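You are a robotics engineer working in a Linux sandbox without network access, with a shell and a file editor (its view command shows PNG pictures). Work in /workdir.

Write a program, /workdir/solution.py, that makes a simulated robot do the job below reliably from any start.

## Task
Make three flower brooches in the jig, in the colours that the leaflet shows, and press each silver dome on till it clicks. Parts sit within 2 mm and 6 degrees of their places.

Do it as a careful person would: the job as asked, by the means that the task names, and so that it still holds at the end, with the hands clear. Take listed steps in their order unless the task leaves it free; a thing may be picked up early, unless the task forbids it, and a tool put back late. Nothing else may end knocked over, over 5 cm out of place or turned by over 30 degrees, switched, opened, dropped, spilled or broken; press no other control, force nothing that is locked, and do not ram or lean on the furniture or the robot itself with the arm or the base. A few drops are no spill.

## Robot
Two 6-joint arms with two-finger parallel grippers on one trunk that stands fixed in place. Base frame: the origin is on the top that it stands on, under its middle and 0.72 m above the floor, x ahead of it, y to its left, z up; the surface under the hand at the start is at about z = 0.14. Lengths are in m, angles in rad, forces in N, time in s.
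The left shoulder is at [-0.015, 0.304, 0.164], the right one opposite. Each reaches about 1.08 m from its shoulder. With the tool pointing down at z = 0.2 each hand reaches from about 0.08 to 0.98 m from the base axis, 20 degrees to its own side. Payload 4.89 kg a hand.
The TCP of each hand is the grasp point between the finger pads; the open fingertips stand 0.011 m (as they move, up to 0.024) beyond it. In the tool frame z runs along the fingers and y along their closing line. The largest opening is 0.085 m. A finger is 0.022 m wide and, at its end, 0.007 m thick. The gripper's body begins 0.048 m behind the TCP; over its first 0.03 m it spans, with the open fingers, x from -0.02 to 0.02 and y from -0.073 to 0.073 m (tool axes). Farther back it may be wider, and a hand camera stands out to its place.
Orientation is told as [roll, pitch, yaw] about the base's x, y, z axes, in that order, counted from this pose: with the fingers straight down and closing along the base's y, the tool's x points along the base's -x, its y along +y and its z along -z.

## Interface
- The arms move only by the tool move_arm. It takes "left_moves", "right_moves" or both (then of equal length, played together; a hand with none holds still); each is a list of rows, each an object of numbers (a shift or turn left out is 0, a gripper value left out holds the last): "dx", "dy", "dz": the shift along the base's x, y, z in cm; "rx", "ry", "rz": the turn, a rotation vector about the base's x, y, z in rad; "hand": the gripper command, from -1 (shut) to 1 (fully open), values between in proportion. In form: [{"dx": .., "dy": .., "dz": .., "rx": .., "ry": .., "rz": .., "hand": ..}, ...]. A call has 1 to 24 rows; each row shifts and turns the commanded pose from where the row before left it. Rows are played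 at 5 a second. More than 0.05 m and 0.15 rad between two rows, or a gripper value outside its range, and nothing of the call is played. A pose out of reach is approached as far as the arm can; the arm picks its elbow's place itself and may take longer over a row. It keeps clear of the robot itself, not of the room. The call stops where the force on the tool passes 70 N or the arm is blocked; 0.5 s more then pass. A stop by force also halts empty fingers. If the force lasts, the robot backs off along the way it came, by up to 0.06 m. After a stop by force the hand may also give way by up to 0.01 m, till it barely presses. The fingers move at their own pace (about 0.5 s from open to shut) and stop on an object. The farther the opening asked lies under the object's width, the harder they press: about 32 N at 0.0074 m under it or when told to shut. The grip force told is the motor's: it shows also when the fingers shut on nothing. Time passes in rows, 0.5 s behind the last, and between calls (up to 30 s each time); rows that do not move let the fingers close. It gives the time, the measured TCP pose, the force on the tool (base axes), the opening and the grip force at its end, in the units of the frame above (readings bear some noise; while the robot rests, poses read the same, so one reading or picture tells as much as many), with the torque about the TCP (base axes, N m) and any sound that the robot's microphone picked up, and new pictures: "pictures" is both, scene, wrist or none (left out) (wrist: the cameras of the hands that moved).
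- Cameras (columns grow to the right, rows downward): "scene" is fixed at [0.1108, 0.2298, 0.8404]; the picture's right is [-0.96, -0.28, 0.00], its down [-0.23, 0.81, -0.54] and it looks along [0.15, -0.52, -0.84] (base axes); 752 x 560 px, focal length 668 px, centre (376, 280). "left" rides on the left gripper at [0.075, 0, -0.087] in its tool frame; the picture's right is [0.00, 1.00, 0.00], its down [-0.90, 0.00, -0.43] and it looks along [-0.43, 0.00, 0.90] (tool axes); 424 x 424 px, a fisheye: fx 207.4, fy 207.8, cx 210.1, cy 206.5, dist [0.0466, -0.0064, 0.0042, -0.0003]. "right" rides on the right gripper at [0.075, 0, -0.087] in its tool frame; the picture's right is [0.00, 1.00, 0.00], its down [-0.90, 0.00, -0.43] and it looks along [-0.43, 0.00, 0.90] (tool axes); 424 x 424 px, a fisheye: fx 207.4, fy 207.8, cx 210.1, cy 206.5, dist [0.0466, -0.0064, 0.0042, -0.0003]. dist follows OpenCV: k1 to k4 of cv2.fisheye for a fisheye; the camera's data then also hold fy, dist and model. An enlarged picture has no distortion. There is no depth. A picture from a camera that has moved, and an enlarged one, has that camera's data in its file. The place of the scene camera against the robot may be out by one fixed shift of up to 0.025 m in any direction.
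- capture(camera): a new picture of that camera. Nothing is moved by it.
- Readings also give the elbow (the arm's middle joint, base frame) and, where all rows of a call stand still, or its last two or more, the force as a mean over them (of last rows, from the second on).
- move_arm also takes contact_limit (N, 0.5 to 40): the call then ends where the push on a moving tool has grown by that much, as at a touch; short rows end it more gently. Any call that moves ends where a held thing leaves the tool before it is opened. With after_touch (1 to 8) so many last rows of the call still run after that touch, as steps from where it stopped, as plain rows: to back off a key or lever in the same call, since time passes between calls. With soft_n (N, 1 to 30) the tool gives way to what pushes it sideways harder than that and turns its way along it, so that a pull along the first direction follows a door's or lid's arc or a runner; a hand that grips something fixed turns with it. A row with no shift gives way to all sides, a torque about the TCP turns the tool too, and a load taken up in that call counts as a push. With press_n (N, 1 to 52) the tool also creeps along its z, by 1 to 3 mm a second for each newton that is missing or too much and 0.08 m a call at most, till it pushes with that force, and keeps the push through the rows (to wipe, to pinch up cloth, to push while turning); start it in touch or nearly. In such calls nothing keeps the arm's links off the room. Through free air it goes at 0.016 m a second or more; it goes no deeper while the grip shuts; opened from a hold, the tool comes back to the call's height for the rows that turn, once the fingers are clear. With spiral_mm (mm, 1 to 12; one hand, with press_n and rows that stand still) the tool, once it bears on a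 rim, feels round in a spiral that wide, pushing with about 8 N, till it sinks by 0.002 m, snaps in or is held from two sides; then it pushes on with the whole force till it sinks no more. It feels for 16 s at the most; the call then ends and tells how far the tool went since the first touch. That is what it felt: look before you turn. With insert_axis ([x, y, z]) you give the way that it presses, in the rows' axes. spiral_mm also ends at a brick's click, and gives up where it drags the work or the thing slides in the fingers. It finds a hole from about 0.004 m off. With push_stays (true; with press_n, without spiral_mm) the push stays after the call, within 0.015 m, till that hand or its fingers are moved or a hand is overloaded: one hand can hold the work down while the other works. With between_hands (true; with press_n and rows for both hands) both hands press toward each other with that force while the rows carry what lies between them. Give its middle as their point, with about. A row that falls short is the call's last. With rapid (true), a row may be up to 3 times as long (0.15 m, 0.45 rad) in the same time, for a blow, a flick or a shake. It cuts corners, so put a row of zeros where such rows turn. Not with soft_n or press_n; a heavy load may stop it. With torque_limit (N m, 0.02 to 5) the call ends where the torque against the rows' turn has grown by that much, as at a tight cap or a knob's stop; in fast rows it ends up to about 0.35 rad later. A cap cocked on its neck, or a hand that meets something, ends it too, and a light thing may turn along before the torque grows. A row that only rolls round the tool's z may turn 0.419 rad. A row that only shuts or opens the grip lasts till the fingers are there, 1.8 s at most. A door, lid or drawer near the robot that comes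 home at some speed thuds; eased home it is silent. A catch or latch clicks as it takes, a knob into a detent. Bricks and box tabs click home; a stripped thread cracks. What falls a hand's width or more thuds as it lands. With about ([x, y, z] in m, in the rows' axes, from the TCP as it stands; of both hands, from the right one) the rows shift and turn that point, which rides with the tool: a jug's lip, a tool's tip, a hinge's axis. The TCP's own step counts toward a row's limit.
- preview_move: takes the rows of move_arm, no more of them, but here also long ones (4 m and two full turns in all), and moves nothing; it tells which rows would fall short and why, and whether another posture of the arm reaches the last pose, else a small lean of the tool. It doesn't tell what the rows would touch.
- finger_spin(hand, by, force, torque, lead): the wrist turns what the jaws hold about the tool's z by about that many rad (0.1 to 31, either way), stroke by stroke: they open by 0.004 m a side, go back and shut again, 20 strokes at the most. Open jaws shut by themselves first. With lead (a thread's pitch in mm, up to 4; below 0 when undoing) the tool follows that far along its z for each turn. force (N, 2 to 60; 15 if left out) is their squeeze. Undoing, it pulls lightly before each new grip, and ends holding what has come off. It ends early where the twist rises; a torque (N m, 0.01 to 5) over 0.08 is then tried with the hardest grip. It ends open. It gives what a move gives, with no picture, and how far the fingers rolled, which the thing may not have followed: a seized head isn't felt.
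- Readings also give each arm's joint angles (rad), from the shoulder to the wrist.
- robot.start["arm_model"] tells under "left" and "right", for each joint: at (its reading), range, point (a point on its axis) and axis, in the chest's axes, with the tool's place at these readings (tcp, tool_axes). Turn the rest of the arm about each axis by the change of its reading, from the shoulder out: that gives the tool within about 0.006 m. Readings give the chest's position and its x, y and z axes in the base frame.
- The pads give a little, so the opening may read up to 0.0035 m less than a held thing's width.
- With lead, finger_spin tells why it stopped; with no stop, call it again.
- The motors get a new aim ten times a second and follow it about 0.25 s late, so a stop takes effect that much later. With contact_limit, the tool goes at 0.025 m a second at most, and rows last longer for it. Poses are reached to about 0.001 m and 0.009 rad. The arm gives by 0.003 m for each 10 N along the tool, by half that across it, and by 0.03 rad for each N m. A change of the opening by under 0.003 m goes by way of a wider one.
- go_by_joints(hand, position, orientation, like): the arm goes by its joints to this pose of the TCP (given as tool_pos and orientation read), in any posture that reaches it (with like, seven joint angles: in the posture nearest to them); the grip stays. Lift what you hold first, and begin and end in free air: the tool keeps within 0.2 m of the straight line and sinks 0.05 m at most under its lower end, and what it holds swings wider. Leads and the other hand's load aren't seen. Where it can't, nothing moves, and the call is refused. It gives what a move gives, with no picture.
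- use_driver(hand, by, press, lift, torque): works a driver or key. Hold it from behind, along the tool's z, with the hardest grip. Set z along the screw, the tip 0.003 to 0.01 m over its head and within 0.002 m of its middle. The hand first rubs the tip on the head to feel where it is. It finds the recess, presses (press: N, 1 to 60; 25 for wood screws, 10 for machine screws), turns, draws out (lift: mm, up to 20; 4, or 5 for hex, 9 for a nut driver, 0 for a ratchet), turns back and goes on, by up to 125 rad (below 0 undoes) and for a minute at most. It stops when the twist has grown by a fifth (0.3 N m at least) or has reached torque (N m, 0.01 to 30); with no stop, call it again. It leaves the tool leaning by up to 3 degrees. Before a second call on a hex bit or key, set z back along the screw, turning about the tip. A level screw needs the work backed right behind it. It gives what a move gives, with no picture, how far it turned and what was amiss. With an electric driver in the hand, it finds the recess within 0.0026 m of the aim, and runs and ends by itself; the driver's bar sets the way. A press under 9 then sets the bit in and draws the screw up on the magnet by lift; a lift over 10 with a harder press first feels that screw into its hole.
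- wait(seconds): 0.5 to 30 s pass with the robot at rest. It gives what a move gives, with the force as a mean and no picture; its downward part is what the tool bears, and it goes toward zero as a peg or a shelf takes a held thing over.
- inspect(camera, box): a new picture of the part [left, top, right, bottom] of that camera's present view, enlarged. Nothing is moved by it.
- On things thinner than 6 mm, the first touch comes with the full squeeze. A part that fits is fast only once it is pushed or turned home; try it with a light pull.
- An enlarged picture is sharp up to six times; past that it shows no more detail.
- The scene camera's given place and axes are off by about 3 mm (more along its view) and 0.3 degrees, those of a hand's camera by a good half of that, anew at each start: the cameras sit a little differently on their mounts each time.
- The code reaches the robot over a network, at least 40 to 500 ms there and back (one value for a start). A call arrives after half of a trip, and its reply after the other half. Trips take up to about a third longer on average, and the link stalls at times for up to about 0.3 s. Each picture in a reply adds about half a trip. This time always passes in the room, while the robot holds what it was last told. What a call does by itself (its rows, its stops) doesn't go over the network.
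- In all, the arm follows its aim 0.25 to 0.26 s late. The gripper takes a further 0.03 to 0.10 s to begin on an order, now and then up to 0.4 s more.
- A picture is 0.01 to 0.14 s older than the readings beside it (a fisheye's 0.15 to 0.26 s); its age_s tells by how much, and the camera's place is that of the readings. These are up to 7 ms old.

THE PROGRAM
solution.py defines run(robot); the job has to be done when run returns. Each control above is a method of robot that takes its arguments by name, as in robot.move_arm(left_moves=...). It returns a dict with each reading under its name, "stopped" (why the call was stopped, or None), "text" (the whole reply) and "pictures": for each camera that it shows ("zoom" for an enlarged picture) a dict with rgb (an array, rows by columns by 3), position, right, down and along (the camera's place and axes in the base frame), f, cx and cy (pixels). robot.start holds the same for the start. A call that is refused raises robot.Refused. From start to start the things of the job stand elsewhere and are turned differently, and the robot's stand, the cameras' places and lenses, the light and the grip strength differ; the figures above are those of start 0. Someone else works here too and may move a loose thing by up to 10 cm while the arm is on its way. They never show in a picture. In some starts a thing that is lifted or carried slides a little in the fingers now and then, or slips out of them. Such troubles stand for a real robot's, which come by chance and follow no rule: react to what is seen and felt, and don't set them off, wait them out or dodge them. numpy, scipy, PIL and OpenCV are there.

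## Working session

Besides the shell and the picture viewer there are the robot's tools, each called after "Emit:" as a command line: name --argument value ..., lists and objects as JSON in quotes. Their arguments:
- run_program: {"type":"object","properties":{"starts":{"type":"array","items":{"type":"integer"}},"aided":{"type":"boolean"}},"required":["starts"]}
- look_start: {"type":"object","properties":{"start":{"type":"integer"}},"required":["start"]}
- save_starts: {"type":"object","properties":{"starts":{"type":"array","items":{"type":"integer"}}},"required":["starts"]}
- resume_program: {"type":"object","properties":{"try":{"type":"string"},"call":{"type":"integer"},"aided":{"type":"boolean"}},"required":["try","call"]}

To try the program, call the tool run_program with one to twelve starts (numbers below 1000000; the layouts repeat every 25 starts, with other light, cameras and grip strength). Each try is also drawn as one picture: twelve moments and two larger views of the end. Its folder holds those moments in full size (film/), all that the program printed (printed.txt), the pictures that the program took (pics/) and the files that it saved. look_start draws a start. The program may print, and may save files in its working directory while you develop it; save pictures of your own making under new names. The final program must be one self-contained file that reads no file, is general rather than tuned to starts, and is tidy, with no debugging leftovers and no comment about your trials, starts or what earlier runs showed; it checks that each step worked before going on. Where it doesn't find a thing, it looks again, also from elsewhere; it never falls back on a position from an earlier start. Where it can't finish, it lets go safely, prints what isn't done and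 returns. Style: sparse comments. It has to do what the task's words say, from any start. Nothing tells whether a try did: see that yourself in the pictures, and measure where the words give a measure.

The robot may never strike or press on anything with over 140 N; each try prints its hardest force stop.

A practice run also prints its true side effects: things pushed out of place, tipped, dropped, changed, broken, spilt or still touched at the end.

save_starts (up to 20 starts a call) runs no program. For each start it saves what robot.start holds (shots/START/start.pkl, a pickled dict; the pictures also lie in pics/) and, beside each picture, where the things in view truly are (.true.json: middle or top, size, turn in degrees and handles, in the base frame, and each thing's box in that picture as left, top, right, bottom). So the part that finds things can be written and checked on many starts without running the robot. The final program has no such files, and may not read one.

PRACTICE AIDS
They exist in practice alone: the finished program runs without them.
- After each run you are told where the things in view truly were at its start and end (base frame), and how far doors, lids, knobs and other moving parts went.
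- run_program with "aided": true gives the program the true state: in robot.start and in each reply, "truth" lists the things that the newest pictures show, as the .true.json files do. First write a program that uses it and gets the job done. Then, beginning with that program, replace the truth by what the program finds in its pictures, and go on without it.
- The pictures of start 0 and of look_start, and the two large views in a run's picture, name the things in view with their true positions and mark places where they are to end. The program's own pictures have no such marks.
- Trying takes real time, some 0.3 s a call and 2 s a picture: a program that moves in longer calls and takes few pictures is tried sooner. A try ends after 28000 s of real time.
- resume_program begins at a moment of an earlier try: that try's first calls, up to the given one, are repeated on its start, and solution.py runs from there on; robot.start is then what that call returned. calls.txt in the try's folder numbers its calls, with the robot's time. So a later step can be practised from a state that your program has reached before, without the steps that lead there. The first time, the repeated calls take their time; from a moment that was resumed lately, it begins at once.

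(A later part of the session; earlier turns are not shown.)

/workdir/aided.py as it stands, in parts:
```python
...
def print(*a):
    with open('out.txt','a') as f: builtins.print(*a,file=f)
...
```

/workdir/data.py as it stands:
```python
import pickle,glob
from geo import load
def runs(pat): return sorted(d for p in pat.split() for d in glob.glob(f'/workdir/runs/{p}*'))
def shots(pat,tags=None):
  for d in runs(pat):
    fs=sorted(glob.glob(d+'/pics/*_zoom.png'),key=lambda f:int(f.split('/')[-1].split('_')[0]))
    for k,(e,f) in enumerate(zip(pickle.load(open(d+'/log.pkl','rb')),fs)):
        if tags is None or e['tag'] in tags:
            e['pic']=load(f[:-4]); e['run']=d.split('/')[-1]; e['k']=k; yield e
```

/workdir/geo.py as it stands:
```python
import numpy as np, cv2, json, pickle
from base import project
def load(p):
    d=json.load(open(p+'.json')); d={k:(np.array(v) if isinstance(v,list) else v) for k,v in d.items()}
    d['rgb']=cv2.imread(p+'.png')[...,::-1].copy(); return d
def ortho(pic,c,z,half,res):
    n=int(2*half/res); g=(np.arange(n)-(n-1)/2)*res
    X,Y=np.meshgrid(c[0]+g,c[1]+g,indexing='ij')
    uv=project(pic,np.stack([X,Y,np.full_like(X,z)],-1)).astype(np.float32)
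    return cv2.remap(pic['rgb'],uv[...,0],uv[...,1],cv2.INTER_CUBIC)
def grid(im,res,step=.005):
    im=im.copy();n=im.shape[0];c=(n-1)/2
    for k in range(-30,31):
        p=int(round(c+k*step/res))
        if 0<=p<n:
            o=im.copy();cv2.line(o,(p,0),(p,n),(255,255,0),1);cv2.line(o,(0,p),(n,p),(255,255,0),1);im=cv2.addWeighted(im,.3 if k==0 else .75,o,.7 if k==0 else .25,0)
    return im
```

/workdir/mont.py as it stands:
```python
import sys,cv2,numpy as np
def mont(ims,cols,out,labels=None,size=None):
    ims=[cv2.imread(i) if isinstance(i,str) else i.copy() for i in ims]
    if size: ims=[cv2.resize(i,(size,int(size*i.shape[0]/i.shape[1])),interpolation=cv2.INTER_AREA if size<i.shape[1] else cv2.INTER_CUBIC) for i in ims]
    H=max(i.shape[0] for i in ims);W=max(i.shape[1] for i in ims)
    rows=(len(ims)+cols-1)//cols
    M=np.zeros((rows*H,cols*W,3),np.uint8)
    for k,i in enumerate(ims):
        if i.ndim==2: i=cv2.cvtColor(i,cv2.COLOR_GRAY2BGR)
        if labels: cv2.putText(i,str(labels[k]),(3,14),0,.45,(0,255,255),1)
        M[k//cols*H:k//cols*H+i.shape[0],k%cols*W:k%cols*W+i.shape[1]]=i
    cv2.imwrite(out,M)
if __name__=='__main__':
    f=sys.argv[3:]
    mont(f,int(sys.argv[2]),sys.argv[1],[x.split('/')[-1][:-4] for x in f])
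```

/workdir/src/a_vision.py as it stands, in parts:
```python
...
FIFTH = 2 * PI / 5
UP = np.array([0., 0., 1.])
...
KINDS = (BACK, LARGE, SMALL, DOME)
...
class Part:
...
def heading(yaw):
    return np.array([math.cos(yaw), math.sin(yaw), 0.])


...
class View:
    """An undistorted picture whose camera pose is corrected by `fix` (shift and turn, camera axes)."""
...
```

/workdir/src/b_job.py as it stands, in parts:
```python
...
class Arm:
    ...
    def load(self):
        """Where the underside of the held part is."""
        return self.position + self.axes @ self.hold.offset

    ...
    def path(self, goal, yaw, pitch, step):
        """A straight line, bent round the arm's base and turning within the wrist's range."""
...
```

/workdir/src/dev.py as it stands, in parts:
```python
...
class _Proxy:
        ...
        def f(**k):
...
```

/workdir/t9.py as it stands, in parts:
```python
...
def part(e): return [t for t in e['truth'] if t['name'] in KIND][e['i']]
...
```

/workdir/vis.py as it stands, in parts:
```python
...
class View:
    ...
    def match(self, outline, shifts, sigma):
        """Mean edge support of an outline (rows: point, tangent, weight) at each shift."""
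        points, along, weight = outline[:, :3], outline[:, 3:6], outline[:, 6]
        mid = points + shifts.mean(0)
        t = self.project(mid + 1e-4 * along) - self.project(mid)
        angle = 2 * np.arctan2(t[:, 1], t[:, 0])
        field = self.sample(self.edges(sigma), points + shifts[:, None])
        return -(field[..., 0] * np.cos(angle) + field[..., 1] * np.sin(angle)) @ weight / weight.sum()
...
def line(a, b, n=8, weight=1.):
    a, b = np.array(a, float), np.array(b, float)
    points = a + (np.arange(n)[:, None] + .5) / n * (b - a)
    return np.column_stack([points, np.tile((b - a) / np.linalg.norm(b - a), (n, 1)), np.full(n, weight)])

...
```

```bash
cd /workdir && cat > t13.py <<'E'
import re,glob,sys,numpy as np,ast,math
from scipy.spatial.transform import Rotation as R
import cv2
D=np.diag([-1.,1,-1]); pts=[]
for d in sorted(glob.glob('runs/'+sys.argv[1]+'*')):
    mv={}
    for l in open(d+'/moves.txt'):
        m=re.match(r'(\d+) (\S+) (\S+) (\d+) (\[.*?\]) (\[.*?\]) (\[.*?\]) (\S+) ?(.*)',l); mv[int(m[1])]=(m[2],np.array(eval(m[5])),eval(m[6]),eval(m[7]),m[9])
    kind=None;infit=None; out=[]
    for l in open(d+'/out.txt'):
        if '< find_jig' in l: jig=np.array(eval(re.search(r'\[.*?\]',l)[0])); jyaw=float(re.search(r'float64\((.*?)\)',l)[1])
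        if '=====' in l: kind,idx=l.split('===== ')[1].rsplit(' ',1); idx=int(idx)
        if '< seize (True' in l: off=np.array(eval(re.findall(r'\[.*?\]',l)[-1]))
        m=re.match(r' *\S+ c(\d+)',l); c=int(m[1]) if m else 0
        if '> fit' in l: infit=c; jo=None
        elif infit and ' jig [' in l and jo is None: jo=np.array(eval(re.search(r'\[.*?\]',l)[0])); js=l.split()[-1]
        elif infit and ('let go' in l or '< fit' in l):
            if kind=='back' and jo is not None:
                p=jig[:2]+R.from_euler('z',jyaw).apply([7,75*(idx-1),0])[:2]
                ev=[]
                for k in range(infit,c+1):
                    if k in mv and mv[k][0]=='<genexpr>':
                        L=mv[k][1]+R.from_euler('xyz',mv[k][2]).as_matrix()@D@off; ev.append((*(L[:2]-p-jo),L[2],bool(mv[k][4])))
                ok='let go' in l; pts+=[(*e,*jo,d) for e in ev]
                print(d[9:],idx,'OK  ' if ok else 'FAIL',jo,js,' '.join('(%.1f,%.1f,%.0f)'%e[:3] for e in ev[:7]))
            infit=None
P=np.array([p[:6] for p in pts],float)
im=np.full((600,1200,3),255,np.uint8)
for k in (0,1):
  cv2.circle(im,(300+600*k,300),100,(0,0,0)); cv2.circle(im,(300+600*k,300),2,(0,0,0))
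  for x,y,z,st,jx,jy in P:
    cv2.circle(im,(int(300+600*k+100*(x+k*jx)),int(300-100*(y+k*jy))),4,(0,160,0) if z<12.5 else (0,0,255) if z>14.7 else (255,0,0),-1)
cv2.imwrite('v/a.png',im)
E
python t13.py 015
```

```text
start1 0 OK   [ 0.8 -0.1] s0.58 (-0.5,-0.2,11) (-1.0,-0.4,10) (-1.0,-0.4,10)
start1 1 OK   [ 0.1 -0.1] s0.60 (-0.0,0.3,13) (-0.2,0.3,10) (-0.2,0.3,10)
start1 2 OK   [-0.1 -0.1] s0.60 (0.2,0.2,15) (0.2,0.3,15) (0.1,0.5,15) (0.3,0.3,15) (0.1,0.3,12) (0.1,0.4,10) (0.0,0.3,11)
start11 0 FAIL [ 0.9 -0.7] s0.60 (-0.1,-0.2,15) (0.7,0.7,16) (0.0,0.5,15) (0.4,0.2,16) (-0.2,-0.5,15) (-0.0,-0.6,15)
start11 0 FAIL [ 1.4 -0.3] s0.61 (0.0,0.0,15) (-0.2,-0.2,15) (-0.3,-0.3,15) (0.0,-0.2,15) (-0.1,0.4,15) (-0.2,0.4,15)
start11 0 OK   [ 1.  -0.4] s0.59 (-0.3,0.3,12) (-0.0,0.1,10) (-0.0,0.1,10)
start11 1 OK   [ 0.7 -0.1] s0.58 (0.1,-0.1,15) (0.1,0.1,15) (0.2,-0.2,15) (-0.1,-0.0,13) (-0.1,-0.3,10) (-0.2,-0.3,10)
start11 2 OK   [0.5 0. ] s0.59 (-0.2,-0.2,15) (0.1,-0.1,15) (-0.2,-0.7,11) (0.1,-0.8,10) (0.1,-0.8,10)
start12 0 OK   [ 1.  -0.8] s0.60 (0.0,0.4,14) (-0.0,0.5,15) (-0.6,0.0,12) (-0.7,-0.2,10) (-0.7,-0.2,10)
start12 1 OK   [ 0.4 -0.3] s0.61 (0.4,-0.0,14) (0.1,-0.2,14) (-0.3,-0.1,14) (0.1,-0.1,14) (0.4,0.3,14) (0.2,0.1,9) (0.2,0.1,9)
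start12 2 OK   [0.7 0.1] s0.61 (-0.5,-0.5,15) (0.3,0.3,15) (0.6,-0.5,12) (0.9,-0.5,10) (0.9,-0.6,11)
start13 0 OK   [ 0.3 -0.2] s0.59 (-0.0,-0.1,15) (-0.2,0.3,15) (-0.2,-0.5,15) (-0.1,0.3,11) (0.1,0.3,10) (-0.1,0.3,10)
start13 1 OK   [ 0.1 -0.2] s0.56 (0.3,-0.0,15) (0.1,0.4,11) (0.2,0.3,10) (0.2,0.3,10)
start13 2 FAIL [0.  0.2] s0.61 (1.5,-0.1,16) (-0.1,-0.2,15) (-0.1,-0.3,15) (0.2,0.2,15) (0.2,0.3,15) (0.1,0.3,15)
start13 2 FAIL [-0.2 -0.2] s0.61 (0.6,0.2,16) (-0.3,0.0,15) (0.1,0.0,15) (-0.3,-0.3,15) (0.0,0.3,15) (-0.1,0.3,15)
start13 2 OK   [-0.1  0.2] s0.61 (0.6,-0.5,15) (0.1,-0.1,12) (-0.1,0.0,10) (-0.1,0.0,10)
start14 0 FAIL [-0.1  0.3] s0.59 (0.1,-1.0,16) (0.1,0.1,15) (0.2,0.2,15) (0.3,-0.1,15) (0.4,-0.0,15) (0.4,-0.0,15)
start14 0 OK   [-0.1  0.4] s0.61 (0.4,-0.0,15) (-0.4,0.4,11) (-0.3,0.2,10) (-0.3,0.2,10)
start14 1 FAIL [-0.1  0.2] s0.57 (0.5,0.3,15) (0.3,0.3,15) (0.2,0.5,15) (0.1,0.8,15) (0.2,-0.1,15) (0.3,0.1,15)
start14 1 OK   [0.  0.4] s0.62 (0.6,-0.5,15) (0.0,0.5,12) (0.0,0.4,10) (0.1,0.5,11)
start14 2 OK   [-0.4  0.3] s0.56 (-0.5,0.1,15) (0.1,-0.1,15) (-0.3,0.1,15) (-0.3,-0.0,15) (-0.4,0.4,12) (-0.5,0.4,10) (-0.5,0.4,10)
start16 0 OK   [ 0.6 -0.6] s0.57 (-0.3,0.1,14) (0.1,-0.0,14) (-0.1,0.3,14) (0.2,0.1,14) (0.1,0.4,14) (0.1,0.4,14) (0.1,0.4,14)
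start16 1 OK   [-0.2 -0.8] s0.55 (-0.4,0.0,12) (-0.4,-0.3,10) (-0.5,0.2,11)
start16 2 FAIL [-1.1 -0.9] s0.56 (-0.3,-0.2,15) (0.4,0.2,14) (0.4,0.2,15) (-1.1,-0.4,16) (0.2,-0.0,15) (0.2,-0.0,15)
start16 2 FAIL [-1.  -0.4] s0.59 (0.0,-0.6,16) (0.7,0.2,15) (0.2,0.1,15) (0.4,-0.1,16) (0.5,0.1,15) (0.6,0.1,15)
start16 2 FAIL [-1.1 -0.7] s0.55 (-0.4,-1.1,16) (0.5,0.3,15) (-0.1,-0.0,15) (0.6,0.2,15) (0.7,-0.6,15) (0.4,-0.7,15)
start16 2 FAIL [-1.2  0. ] s0.54 (0.9,-1.0,15) (-0.6,0.1,16) (0.3,0.5,16) (-1.1,-0.0,16) (-0.1,-0.0,16) (0.7,0.4,15)
start16 2 FAIL [-1.1 -0.6] s0.57 (1.2,0.3,14) (1.0,0.4,15) (-0.5,-0.8,16) (0.6,0.3,15) (-0.0,0.0,16) (-0.0,0.0,16)
start16 2 FAIL [-1.2 -0.5] s0.54 (-1.0,0.3,16) (0.6,0.2,15) (0.8,-0.8,15) (-0.8,-0.1,16) (0.8,0.2,15) (0.3,0.1,15)
start16 2 OK   [-1.  -0.5] s0.57 (-0.1,-0.5,16) (0.3,0.3,15) (0.4,0.3,15) (0.5,-0.6,13) (0.5,-0.2,13) (0.3,-0.4,14)
start17 0 FAIL [0.6 0.1] s0.58 (-0.5,0.6,17) (-0.0,0.1,17) (-0.0,0.6,17) (0.1,-0.0,17) (0.1,-0.4,17) (0.1,-0.4,17)
start17 0 OK   [0.3 0.4] s0.59 (-0.3,-0.0,12) (0.0,-0.2,11) (-0.9,-0.5,12)
start17 1 OK   [0.1 0.3] s0.62 (-0.1,-0.4,15) (0.4,-0.1,11) (0.2,0.4,10) (0.2,0.4,10)
start17 2 OK   [0.4 0.3] s0.58 (0.1,-0.4,15) (-0.3,-0.2,12) (0.1,0.2,10) (0.1,0.2,10)
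start20 0 OK   [0.6 0.3] s0.60 (0.0,-0.4,12) (-0.3,-0.4,10) (-0.2,-0.4,10)
start20 1 OK   [0.3 0.1] s0.56 (-0.8,-0.3,13) (-0.3,-0.2,10) (-0.2,-0.2,10)
start20 2 OK   [0.1 0.3] s0.62 (0.0,-0.7,12) (0.2,0.1,10) (0.2,0.1,10)
start22 0 FAIL [0.4 0.1] s0.61 (0.2,-0.4,15) (-0.0,-0.3,16) (-0.2,-0.5,16) (-0.2,-0.1,15) (0.2,-0.5,15) (0.4,-0.4,15)
start22 0 OK   [0.  0.2] s0.61 (0.9,1.6,12) (0.9,0.1,10) (0.3,0.1,10)
start22 1 FAIL [0.  0.1] s0.66 (-0.5,-0.5,16) (-0.2,-0.1,15) (-0.2,0.1,15) (-0.3,0.1,15) (-0.4,-0.1,15) (-0.3,0.0,15)
start22 1 FAIL [0. 0.] s0.59 (-0.2,0.1,15) (0.4,0.1,15) (-1.1,-0.8,16) (0.9,-0.2,15) (-0.1,-0.2,15) (0.0,-0.1,15)
start22 1 FAIL [0.  0.1] s0.61 (-0.7,-0.1,15) (-0.0,-0.4,15) (-0.4,-0.7,16) (0.0,0.2,15) (0.3,-0.2,15) (0.3,0.0,15)
start22 1 OK   [0.1 0. ] s0.66 (-0.4,-0.6,16) (-0.0,-0.1,15) (-0.2,-0.6,16) (-0.2,-0.5,15) (-0.4,0.2,12) (-0.4,0.2,10) (-0.4,0.2,10)
start22 2 OK   [0.1 0.2] s0.63 (1.0,0.3,16) (0.2,0.1,15) (0.1,0.0,15) (-1.0,-0.2,16) (-1.0,0.2,13) (-0.2,0.2,10) (-0.2,0.1,11)
start4 0 FAIL [ 0.2 -0.2] s0.59 (0.1,0.6,15) (0.8,-0.6,16) (-0.3,-0.0,16) (0.2,0.0,15) (0.3,0.2,15) (0.4,0.4,15)
start4 0 OK   [0.1 0.7] s0.60 (-0.4,0.5,12) (0.3,-0.3,10) (0.3,-0.3,10)
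start4 1 OK   [0.5 0.6] s0.59 (-0.9,-0.3,12) (-0.6,-0.3,10) (-0.4,-0.4,11)
start4 2 FAIL [-0.2  0.3] s0.58 (-0.1,-0.6,16) (0.2,0.7,16) (0.4,0.5,16) (0.2,0.1,16) (-0.1,0.2,16) (0.0,0.2,16)
start4 2 FAIL [0.1 0.1] s0.58 (0.6,-0.2,16) (-0.7,-0.1,15) (-1.0,0.4,14) (0.3,0.3,16) (0.1,-0.0,15) (0.1,-0.0,15)
start4 2 OK   [-0.5  0.2] s0.60 (0.1,0.0,15) (1.2,1.2,15) (0.3,-0.8,16) (0.3,-0.0,14) (0.2,0.1,15) (0.2,0.0,10) (0.2,0.0,10)
start6 0 OK   [-0.4  0.6] s0.59 (0.1,0.5,12) (0.7,0.0,10) (-0.0,0.7,10)
start6 1 FAIL [0.2 0.8] s0.55 (0.2,0.5,15) (0.4,0.3,16) (0.0,0.1,15) (-0.1,1.0,15) (0.2,0.7,15) (0.3,0.5,15)
start6 1 FAIL [0.1 0.6] s0.55 (0.7,0.3,16) (0.4,0.1,16) (-0.1,1.0,16) (-0.1,0.8,15) (-1.0,-0.5,15) (-1.0,-0.2,15)
start6 1 OK   [-0.1  0.4] s0.56 (-0.1,0.8,15) (0.3,0.4,15) (0.6,0.1,16) (-0.1,-0.3,16) (-0.7,0.2,14) (-0.7,0.0,11) (-0.7,0.3,12)
start6 2 FAIL [0.9 0.8] s0.53 (0.9,0.7,16) (0.2,0.1,16) (-0.8,-0.2,15) (-0.5,0.3,15) (0.0,-0.5,16) (0.0,-0.5,16)
start6 2 OK   [0.8 0.6] s0.56 (0.3,-0.0,16) (0.2,-0.0,16) (0.4,0.1,16) (1.1,-0.2,16) (-0.5,0.5,14) (-0.4,0.0,14) (-0.4,0.0,14)
start8 0 OK   [ 1.2 -0.4] s0.59 (-0.6,-0.7,13) (-0.3,-0.5,12) (-0.3,-0.5,12)
start8 1 OK   [-0.2 -0.5] s0.56 (-0.2,-0.1,12) (0.9,-0.0,10) (0.0,-0.3,10)
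start8 2 OK   [-0.1 -0.2] s0.61 (0.7,-1.1,13) (0.7,-0.9,10) (0.7,-0.9,10)
```

View /workdir/v/a.png

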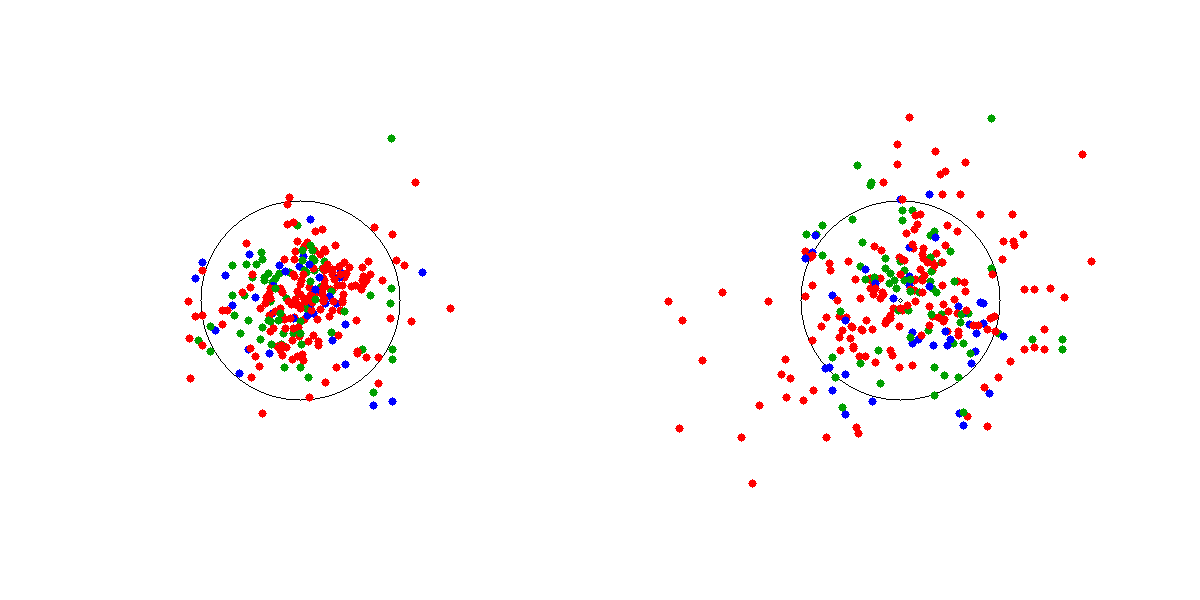

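```bash
cd /workdir && python - <<'E'
import cv2, numpy as np
from data import *
from mont import mont
ims=[];lab=[]
for e in shots('015_start22'):
    if e['k'] in (8,31,36,169,170,174,21,26,23):
        ims.append(e['pic']['rgb'][...,::-1]); lab.append('%d %s'%(e['k'],e['tag']))
mont(ims,5,'v/a.png',lab,size=300)
E
grep -c . /dev/null; grep -h "leant" runs/01[2-5]*/out.txt | cut -c1-150
```

```text
0
 443.3 c374     ! <genexpr> [424.6, -398.3, 24.4] [-1.3, -1.0, 0.0] 0.0349 ['the right wrist leant on something, up to 7 N']
 777.1 c572     ! <genexpr> [413.2, -426.4, 25.4] [-0.3, -0.7, 0.1] 0.0177 ['the right wrist leant on something, up to 16 N']
 781.1 c574     ! go [458.8, -409.5, 87.6] [0.2, -0.5, 0.5] 0.0299 ['the right wrist leant on something, up to 37 N', 'stops so far: 1', 'stopped in r
 795.0 c596     ! <genexpr> [422.2, -519.0, 25.0] [0.7, -0.5, 0.4] 0.0348 ['the right wrist leant on something, up to 4 N']
 799.2 c598     ! go [466.9, -518.7, 80.8] [0.2, 0.4, -0.4] 0.0471 ['the right wrist leant on something, up to 50 N', 'stops so far: 1', 'stopped in r
```

View /workdir/v/a.png

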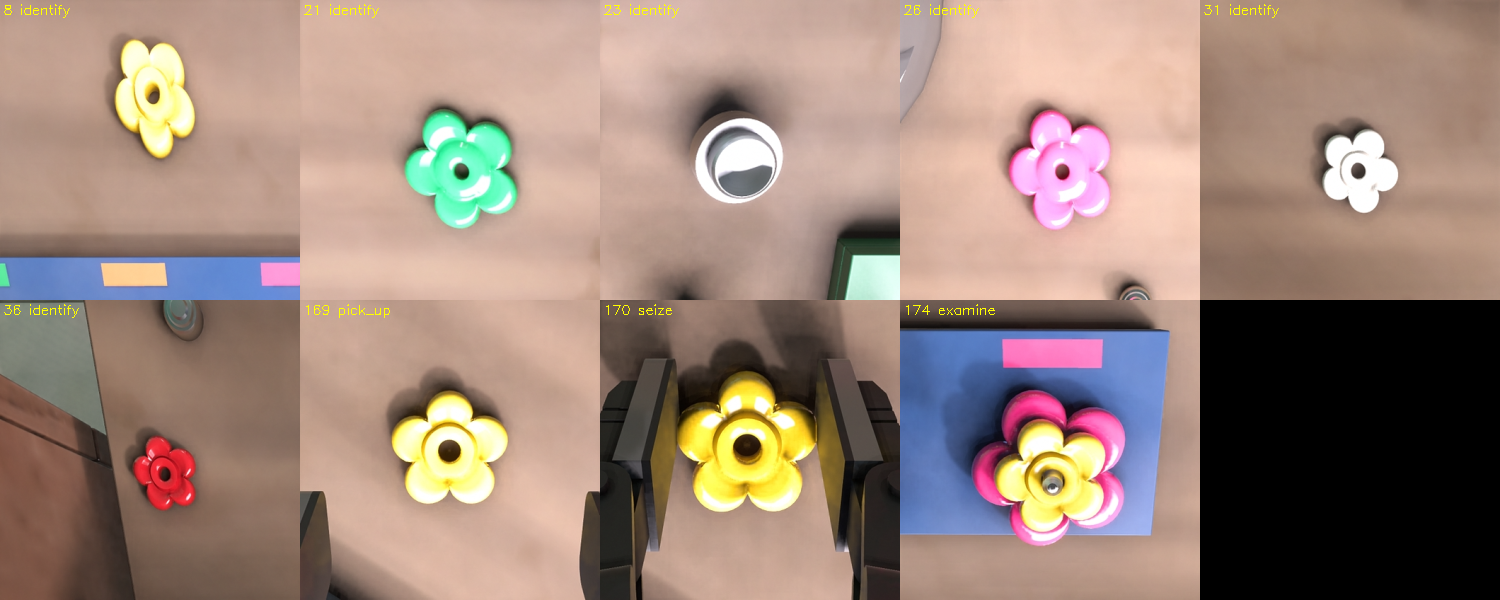

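```bash
cd /workdir && cat > t14.py <<'E'
import sys; sys.path.insert(0,'src')
from a_vision import *
from data import *
import pickle
K={k.name:k for k in KINDS}; out=[]
def sample(view,part):
    angles = (part.yaw + FIFTH * np.arange(5)[:, None] + np.linspace(-.25, .25, 9)).ravel()
    points = [[part.position + r * part.kind.radius * heading(a) + .006 * UP for a in angles] for r in np.linspace(.6, .92, 9)]
    return view.sample(cv2.GaussianBlur(view.rgb, (0, 0), 1), np.array(points))
for e in shots(sys.argv[1]):
    v=None
    for kind,g,pos,yaw,s,col in e['fits']:
        if col and s>(.61 if e['tag'] in('identify','pick_up','examine') else .5):
            v=v or View(e['pic'],e['fix']); out.append(dict(run=e['run'],k=e['k'],tag=e['tag'],kind=kind,col=col,rgb=sample(v,Part(K[kind],pos,yaw,s))))
pickle.dump(out,open('col.pkl','wb')); print(len(out))
E
python t14.py "011 012 015"; cat > t15.py <<'E'
import pickle,numpy as np,cv2
O=pickle.load(open('col.pkl','rb'))
im=np.full((520,1500,3),255,np.uint8)
for m in (0,1):
 for o in O:
    rgb=o['rgb'][4:8,1:8] if m==0 else o['rgb'][1:9]; rgb=rgb.reshape(-1,3)
    sat=np.ptp(rgb,axis=1)/(rgb.max(1)+20)
    sel=np.argsort(np.ptp(rgb,axis=1))[len(rgb)//2:] if m==0 else np.argsort(np.ptp(rgb,axis=1))[len(rgb)*3//4:]
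    c=np.median(rgb[sel],0); h,s,_=cv2.cvtColor(c[None,None]/255,cv2.COLOR_RGB2HSV)[0,0]
    cv2.circle(im,(int(750*m+((h+60)%360)*2),int(510-s*500)),3 if 'large' in o['kind'] else 2,tuple(float(x)*.85 for x in c[::-1]),1 if 'large' in o['kind'] else -1)
for s in (.2,.3,.4): cv2.line(im,(0,int(510-s*500)),(1500,int(510-s*500)),(200,200,200))
cv2.imwrite('v/a.png',im)
E
python t15.py
```

```text
910
```

View /workdir/v/a.png

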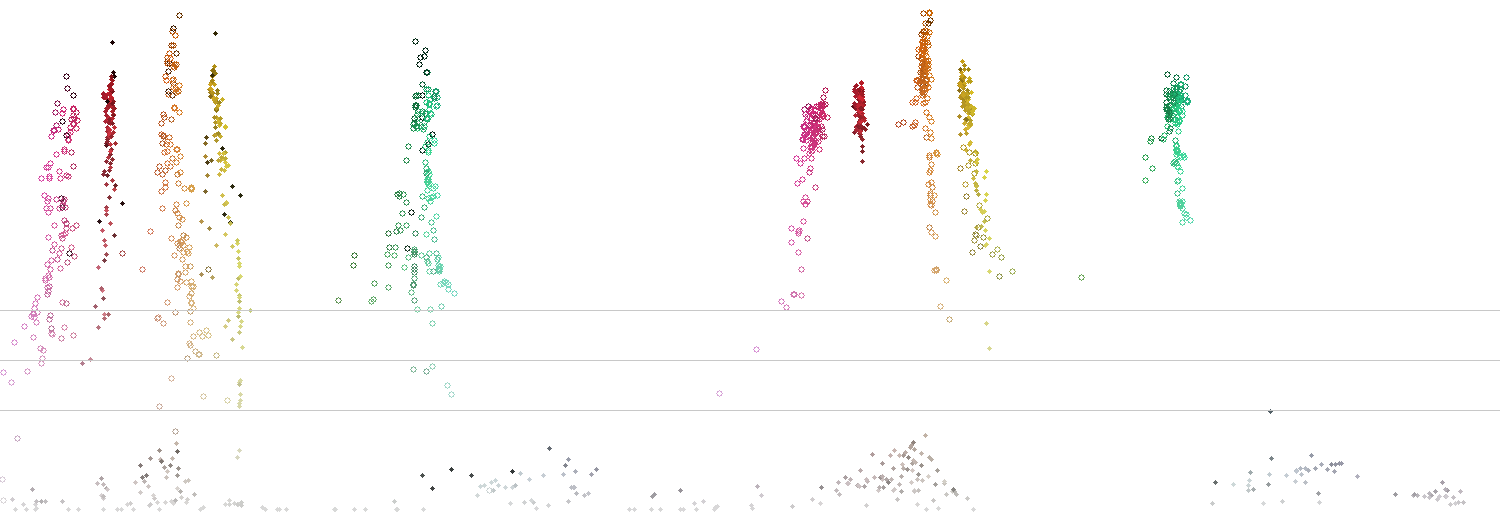

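```bash
cd /workdir && cat > t15.py <<'E'
import pickle,numpy as np,cv2
O=[o for o in pickle.load(open('col.pkl','rb')) if 'small' in o['kind']]
def feat(o,lo,hi,q):
    rgb=o['rgb'][lo:hi].reshape(-1,3); c=np.median(rgb[np.argsort(np.ptp(rgb,axis=1))[int(len(rgb)*q):]],0)
    return (min(c[0],c[1])-c[2])/(c.max()+20),(c[0]-c[1:].max())/(c.max()+20)
lab=[('y' if f[0]>.2 else 'r' if f[1]>.3 else 'w') for f in (feat(o,1,9,.75) for o in O)]
for lo,hi,q in ((4,8,.5),(1,9,.75),(1,9,.85),(0,9,.9),(0,8,.8),(0,8,.9),(3,9,.85),(4,9,.8),(4,8,.85)):
    F=np.array([feat(o,lo,hi,q) for o in O]); L=np.array(lab)
    print(lo,hi,q,'yellow',np.sort(F[L=='y',0])[:3].round(2),'white y',np.sort(F[L=='w',0])[-3:].round(2),'red',np.sort(F[L=='r',1])[:3].round(2),'white r',np.sort(F[L=='w',1])[-3:].round(2))
E
python t15.py
```

```text
4 8 0.5 yellow [0.17 0.18 0.31] white y [0.04 0.04 0.05] red [0.51 0.52 0.54] white r [0.08 0.08 0.08]
1 9 0.75 yellow [0.3  0.34 0.44] white y [0.05 0.05 0.06] red [0.58 0.58 0.58] white r [0.08 0.09 0.1 ]
1 9 0.85 yellow [0.34 0.48 0.5 ] white y [0.04 0.05 0.06] red [0.57 0.59 0.6 ] white r [0.1  0.1  0.12]
0 9 0.9 yellow [0.37 0.5  0.51] white y [0.05 0.05 0.07] red [0.6  0.61 0.61] white r [0.13 0.13 0.14]
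0 8 0.8 yellow [0.27 0.3  0.39] white y [0.04 0.05 0.06] red [0.58 0.58 0.59] white r [0.09 0.09 0.09]
0 8 0.9 yellow [0.35 0.42 0.49] white y [0.04 0.05 0.07] red [0.6  0.62 0.62] white r [0.11 0.13 0.14]
3 9 0.85 yellow [0.36 0.51 0.51] white y [0.05 0.05 0.06] red [0.55 0.59 0.6 ] white r [0.09 0.1  0.1 ]
4 9 0.8 yellow [0.35 0.49 0.5 ] white y [0.05 0.05 0.06] red [0.54 0.54 0.57] white r [0.08 0.08 0.08]
4 8 0.85 yellow [0.28 0.48 0.5 ] white y [0.05 0.05 0.06] red [0.55 0.57 0.59] white r [0.08 0.08 0.08]
```

```bash
cd /workdir && for s in 16 17 20; do grep -A9 -B3 -m1 LOST runs/015_start$s/out.txt | cut -c1-170; echo; done; grep -h "left the tool" runs/015*/moves.txt | cut -c1-220; grep -B8 -A6 "> straighten" runs/015_start6/out.txt | cut -c1-150 | head -32
```

```text
 720.5 c527 < seize (True, [196.3, -303.1, 26.5], 0.0347, [-14.4, -0.6, 22.5])
 724.3 c529 > set_down 
 724.3 c530     ! go [346.0, -440.0, 79.9] [-0.2, 0.0, 0.3] 0.0257 ['stopped in row 8 (right hand): the held thing left the tool; the commanded pose is now the measured o
 727.6 c530 < set_down LOST [346.0, -440.0, 79.9]
 730.0 c532 > scan ([346.0, -440.0], 0.2)
 733.3 c536   id #97 [350.0, -424.0] [0.3, 0.19, 0.78, 0.49] -> small flower yellow
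 733.3 c537   id #98 [306.3, -357.8] [0.22, 0.14, 0.24, 0.2] ->
 733.3 c537 > pick_up ('small flower', 'yellow', [349.9, -423.4, 0.0], 'd0.290')
 738.0 c541   fit pick_up #99 small flower yellow s0.74 at [348.6, -424.6, 0.0] d [-1.3, -1.2, 0.0] yaw 24.0
 738.0 c541 > seize (348, 0, [348.8, -423.6, 23.9], 'crowd 0.00')
 746.1 c546   fit seize #100 small flower yellow s0.68 at [348.4, -424.1, 0.0] d [-0.2, 0.5, 0.0] yaw 23.4
 746.1 c546 < seize (True, [348.7, -423.8, 23.4], 0.0333, [0.0, -0.5, 23.4])
 747.9 c547 > fit 

 272.4 c174 > seize (52, 35, [105.7, -276.2, 37.0], 'crowd 0.03')
 281.1 c179   fit seize #65 back  s0.22 at [103.8, -277.4, 0.0] d [-0.8, 0.2, 0.0] 
 281.1 c179 < seize (True, [105.6, -275.5, 36.6], 0.0055, [-19.1, 0.0, 31.3])
 283.5 c180 < pick_up LOST [125.8, -250.8, 93.1]
 286.3 c182 > scan ([125.8, -250.8], 0.2)
 290.7 c186   id #67 [116.8, -264.8] [0.68, 0.08, 0.21, 0.27] -> back 
 290.7 c187   id #68 [102.8, -385.8] [0.12, 0.13, 0.16, 0.21] ->
 290.7 c187 > pick_up ('back', '', [117.5, -264.9, 0.0], 'd0.165')
 298.4 c191   fit pick_up #69 back  s0.70 at [117.0, -264.4, 0.0] d [-0.5, 0.5, 0.0] 
 298.4 c191 > seize (90, 25, [117.0, -267.2, 37.5], 'crowd 0.00')
 306.8 c196   fit seize #70 back  s0.17 at [116.7, -265.5, 0.0] d [-0.3, -1.1, 0.0] 
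 306.8 c196 < seize (True, [117.3, -267.6, 37.6], 0.0056, [-18.7, 0.0, 32.7])
 309.2 c197 > set_down 

  84.1 c72   fit seize #49 back  s0.44 at [342.8, -404.1, 0.0] d [-0.1, 0.2, 0.0] 
  84.1 c72 < seize (True, [343.0, -403.9, 35.0], 0.0059, [0.2, 0.0, 35.0])
  86.1 c73 > fit 
  87.6 c74 < fit LOST [332.1, -331.0, 89.8]
  88.8 c75 > sits 
  89.8 c77   jig [0.4, 0.2] s0.83
  89.8 c77   fit sits #50 back  s0.38 at [331.8, -330.3, 10.0] d [-0.9, 0.0, 0.0] 
  89.8 c77 > pinch_post 
 101.8 c83 < pinch_post False
 101.8 c83 < sits FAIL
 103.1 c84 > scan ([332.3, -330.5], 0.2)
 108.0 c88   id #52 [338.3, -392.5] [0.62, 0.18, 0.23, 0.24] -> back 
 108.0 c88 > pick_up ('back', '', [338.1, -392.5, 0.0], 'd0.280')

530 go set_down 8 [346.0, -440.0, 79.9] [0.002, 0.44, 0.225] [-0.2, 0.0, 0.3] 0.0257 stopped in row 8 (right hand): the held thing left the tool; the commanded pose is now the measured one
 708.1 c520   fit track #99 small flower white s0.62 at [332.6, -181.9, 49.3] d [-0.3, 0.5, -0.7] yaw 0.0
 717.5 c528     ! <genexpr> [332.7, -178.4, 50.6] [-0.2, 0.0, 0.4] 0.0333 []
 723.0 c530   let go at [333.8, -181.5, 25.7] [0.4, 0.6, -0.9]
 724.2 c531 > sits 
 727.0 c534   jig [-0.2, 0.4] s0.60
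 727.0 c534   fit sits #100 small flower white s0.80 at [332.3, -182.1, 26.8] d [-0.6, -1.1, 0.0] yaw 0.0
 727.0 c534   fit sits #100 large flower pink s0.74 at [332.7, -181.2, 18.5] d [-0.2, -0.2, 0.0] yaw -3.8
 727.0 c534   fit sits #100 small flower white s0.80 at [332.3, -182.1, 26.8] d [-0.6, -1.1, 0.0] yaw 0.0
 727.0 c534 > straighten -4.647796896850637
 729.6 c536 > seize (-4, 0, [332.6, -182.7, 40.5], 'crowd 0.00')
 735.6 c541   fit seize #101 large flower pink s0.65 at [333.6, -182.0, 18.5] d [0.9, -0.8, 0.0] yaw -2.6
 735.6 c541 < seize (True, [333.4, -182.2, 40.6], 0.0481, [-0.1, 0.2, 22.1])
 737.0 c542   let go at [332.9, -180.8, 18.5] [1.8, 0.8, 1.1]
 740.4 c546   jig [0.3, 0.2] s0.59
 740.4 c546   fit sits #102 small flower white s0.77 at [332.3, -181.1, 26.8] d [-1.1, 0.1, 0.0] yaw 6.0
 740.4 c546   fit sits #102 large flower pink s0.74 at [332.8, -180.9, 18.5] d [-0.6, 0.3, 0.0] yaw 1.6
 740.4 c546   fit sits #102 small flower white s0.77 at [332.3, -181.1, 26.8] d [-1.1, 0.1, 0.0] yaw 6.0
 740.4 c546 > straighten 5.749173643548369
 742.8 c548 > seize (6, 0, [332.4, -182.1, 50.7], 'crowd 0.00')
 748.8 c553   fit seize #103 small flower white s0.65 at [332.6, -181.8, 26.8] d [0.3, -0.7, 0.0] yaw 5.1
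 748.8 c553 < seize (True, [332.2, -181.7, 51.2], 0.0332, [-0.4, -0.0, 24.4])
 750.2 c554   let go at [332.6, -181.7, 26.8] [-0.7, 0.5, 0.3]
 753.7 c558   jig [0.5, 0.2] s0.62
 753.7 c558   fit sits #104 small flower white s0.78 at [332.8, -182.2, 26.8] d [-0.8, -1.0, 0.0] yaw 0.9
```

```bash
cd /workdir && awk '/===== small flower 2/{f=1} f' runs/015_start13/out.txt | cut -c1-150 | head -24;  awk '/===== back 1/{f=1} f' runs/015_start1/out.txt | cut -c1-150 | head -12; awk '/===== back 2/{f=1} f' runs/015_start13/out.txt | cut -c1-150 | head -8; awk '/===== small flower 2/{f=1} f' runs/015_start6/out.txt | cut -c1-150 | head -8
```

```text
 612.4 c443 > add ===== small flower 2
 612.4 c443 > pick_up ('small flower', 'white', [117.9, -213.3, 0.0], 'd0.215')
 621.2 c448   fit pick_up #93 small flower white s0.88 at [117.1, -215.9, 0.0] d [-0.8, -2.6, 0.0] yaw 10.6
 621.2 c448 > seize (65, 15, [116.5, -217.1, 25.9], 'crowd 0.21')
 629.3 c453 < seize (False, [116.3, -217.1, 26.0], 0.0513, '')
 631.5 c454 < pick_up FAIL
 631.5 c454 > pick_up ('small flower', 'white', [117.1, -215.9, 0.0], 'd0.212')
 637.8 c459   fit pick_up #94 small flower white s0.08 at [110.8, -210.8, 0.0] d [-6.3, 5.1, 0.0] yaw -11.5
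 640.9 c461 > scan ([117.1, -215.9], 0.2)
 643.6 c464   id #96 [79.1, -160.9] [0.36, 0.2, 0.88, 0.34] -> small flower white
 643.6 c464 < pick_up FAIL
 643.6 c464 > pick_up ('small flower', 'white', [78.7, -160.6, 0.0], 'd0.260')
 649.8 c468   fit pick_up #97 small flower white s0.89 at [77.9, -160.4, 0.0] d [-0.8, 0.2, 0.0] yaw 10.6
 649.8 c468 > seize (101, 15, [79.4, -168.2, 25.9], 'crowd 0.00')
 659.1 c474 < seize (False, [79.8, -169.1, 24.7], 0.051, '')
 660.6 c475 < pick_up FAIL
 660.6 c475 > pick_up ('small flower', 'white', [77.9, -160.4, 0.0], 'd0.260')
 663.7 c479   fit pick_up #98 small flower white s0.07 at [83.9, -151.8, 0.0] d [6.0, 8.6, 0.0] yaw -10.3
 666.8 c481 > scan ([77.9, -160.4], 0.2)
 671.5 c484   id #100 [68.9, -124.4] [0.26, 0.17, 0.88, 0.36] -> small flower white
 671.5 c484 < pick_up FAIL
 671.5 c484 > pick_up ('small flower', 'white', [68.8, -124.0, 0.0], 'd0.296')
 681.6 c489   fit pick_up #101 small flower white s0.87 at [68.4, -124.1, 0.0] d [-0.4, -0.1, 0.0] yaw -9.7
 681.6 c489 > seize (458, 0, [67.4, -124.2, 23.9], 'crowd 0.00')
 108.8 c85 > add ===== back 1
 108.8 c85 > pick_up ('back', '', [229.4, -302.6, 0.0], 'd0.206')
 113.4 c89   fit pick_up #51 back  s0.67 at [226.9, -302.0, 0.0] d [-2.5, 0.6, 0.0] 
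 113.4 c89 > seize (55, 15, [222.6, -308.0, 37.1], 'crowd 0.00')
 122.3 c94 < seize (False, [222.1, -308.1, 37.5], 0.0219, '')
 123.9 c95 < pick_up FAIL
 123.9 c95 > pick_up ('back', '', [226.9, -302.0, 0.0], 'd0.205')
 126.6 c99   fit pick_up #52 back  s0.07 at [221.9, -303.1, 0.0] d [-5.0, -1.1, 0.0] 
 130.2 c101 > scan ([226.9, -302.0], 0.2)
 132.6 c104   id #54 [224.9, -366.0] [0.65, 0.12, 0.21, 0.27] -> back 
 132.6 c105   id #55 [97.9, -379.0] [0.14, 0.14, 0.21, 0.24] ->
 132.6 c105 < pick_up FAIL
 169.3 c137 > add ===== back 2
 169.3 c137 > pick_up ('back', '', [82.6, -311.8, 0.0], 'd0.111')
 169.3 c138     preview right hand would fall short: row 8 (row 8: the arm would meet the robot's body; short by 0.013 m and
 180.9 c144   fit pick_up #56 back  s0.67 at [81.9, -314.9, 0.0] d [-0.7, -3.1, 0.0] 
 180.9 c144 > seize (38, 52, [94.6, -304.9, 34.5], 'crowd 0.21')
 184.4 c146     ! go [104.7, -297.2, 45.4] [-0.5, -0.3, 0.5] 0.0221 ["right hand out of reach, approached as far as the arm can: row 9 (row 9: the arm
 186.9 c147     ! go [104.6, -297.2, 45.4] [-0.8, 0.4, 1.0] 0.0221 ["right hand out of reach, approached as far as the arm can: row 1 (row 1: the arm 
 187.9 c148     ! go [104.6, -297.2, 45.4] [0.5, -0.2, 1.1] 0.0221 ["right hand out of reach, approached as far as the arm can: row 1 (row 1: the arm 
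 655.7 c484 > add ===== small flower 2
 655.7 c484 > pick_up ('small flower', 'white', [309.5, -416.4, 0.0], 'd0.249')
 659.3 c488   fit pick_up #94 small flower white s0.85 at [307.3, -415.8, 0.0] d [-2.2, 0.6, 0.0] yaw 30.9
 659.3 c488 > seize (13, 15, [306.0, -416.1, 25.9], 'crowd 0.00')
 666.3 c493   fit seize #95 small flower white s0.78 at [307.7, -416.0, 0.0] d [0.4, -0.2, 0.0] yaw 30.9
 666.3 c493 < seize (True, [306.0, -415.5, 25.8], 0.0347, [-8.1, -0.9, 24.6])
 668.0 c494 > set_down 
 672.2 c497     ! <genexpr> [418.0, -461.1, 25.9] [0.6, 1.0, 0.3] 0.0327 []
```

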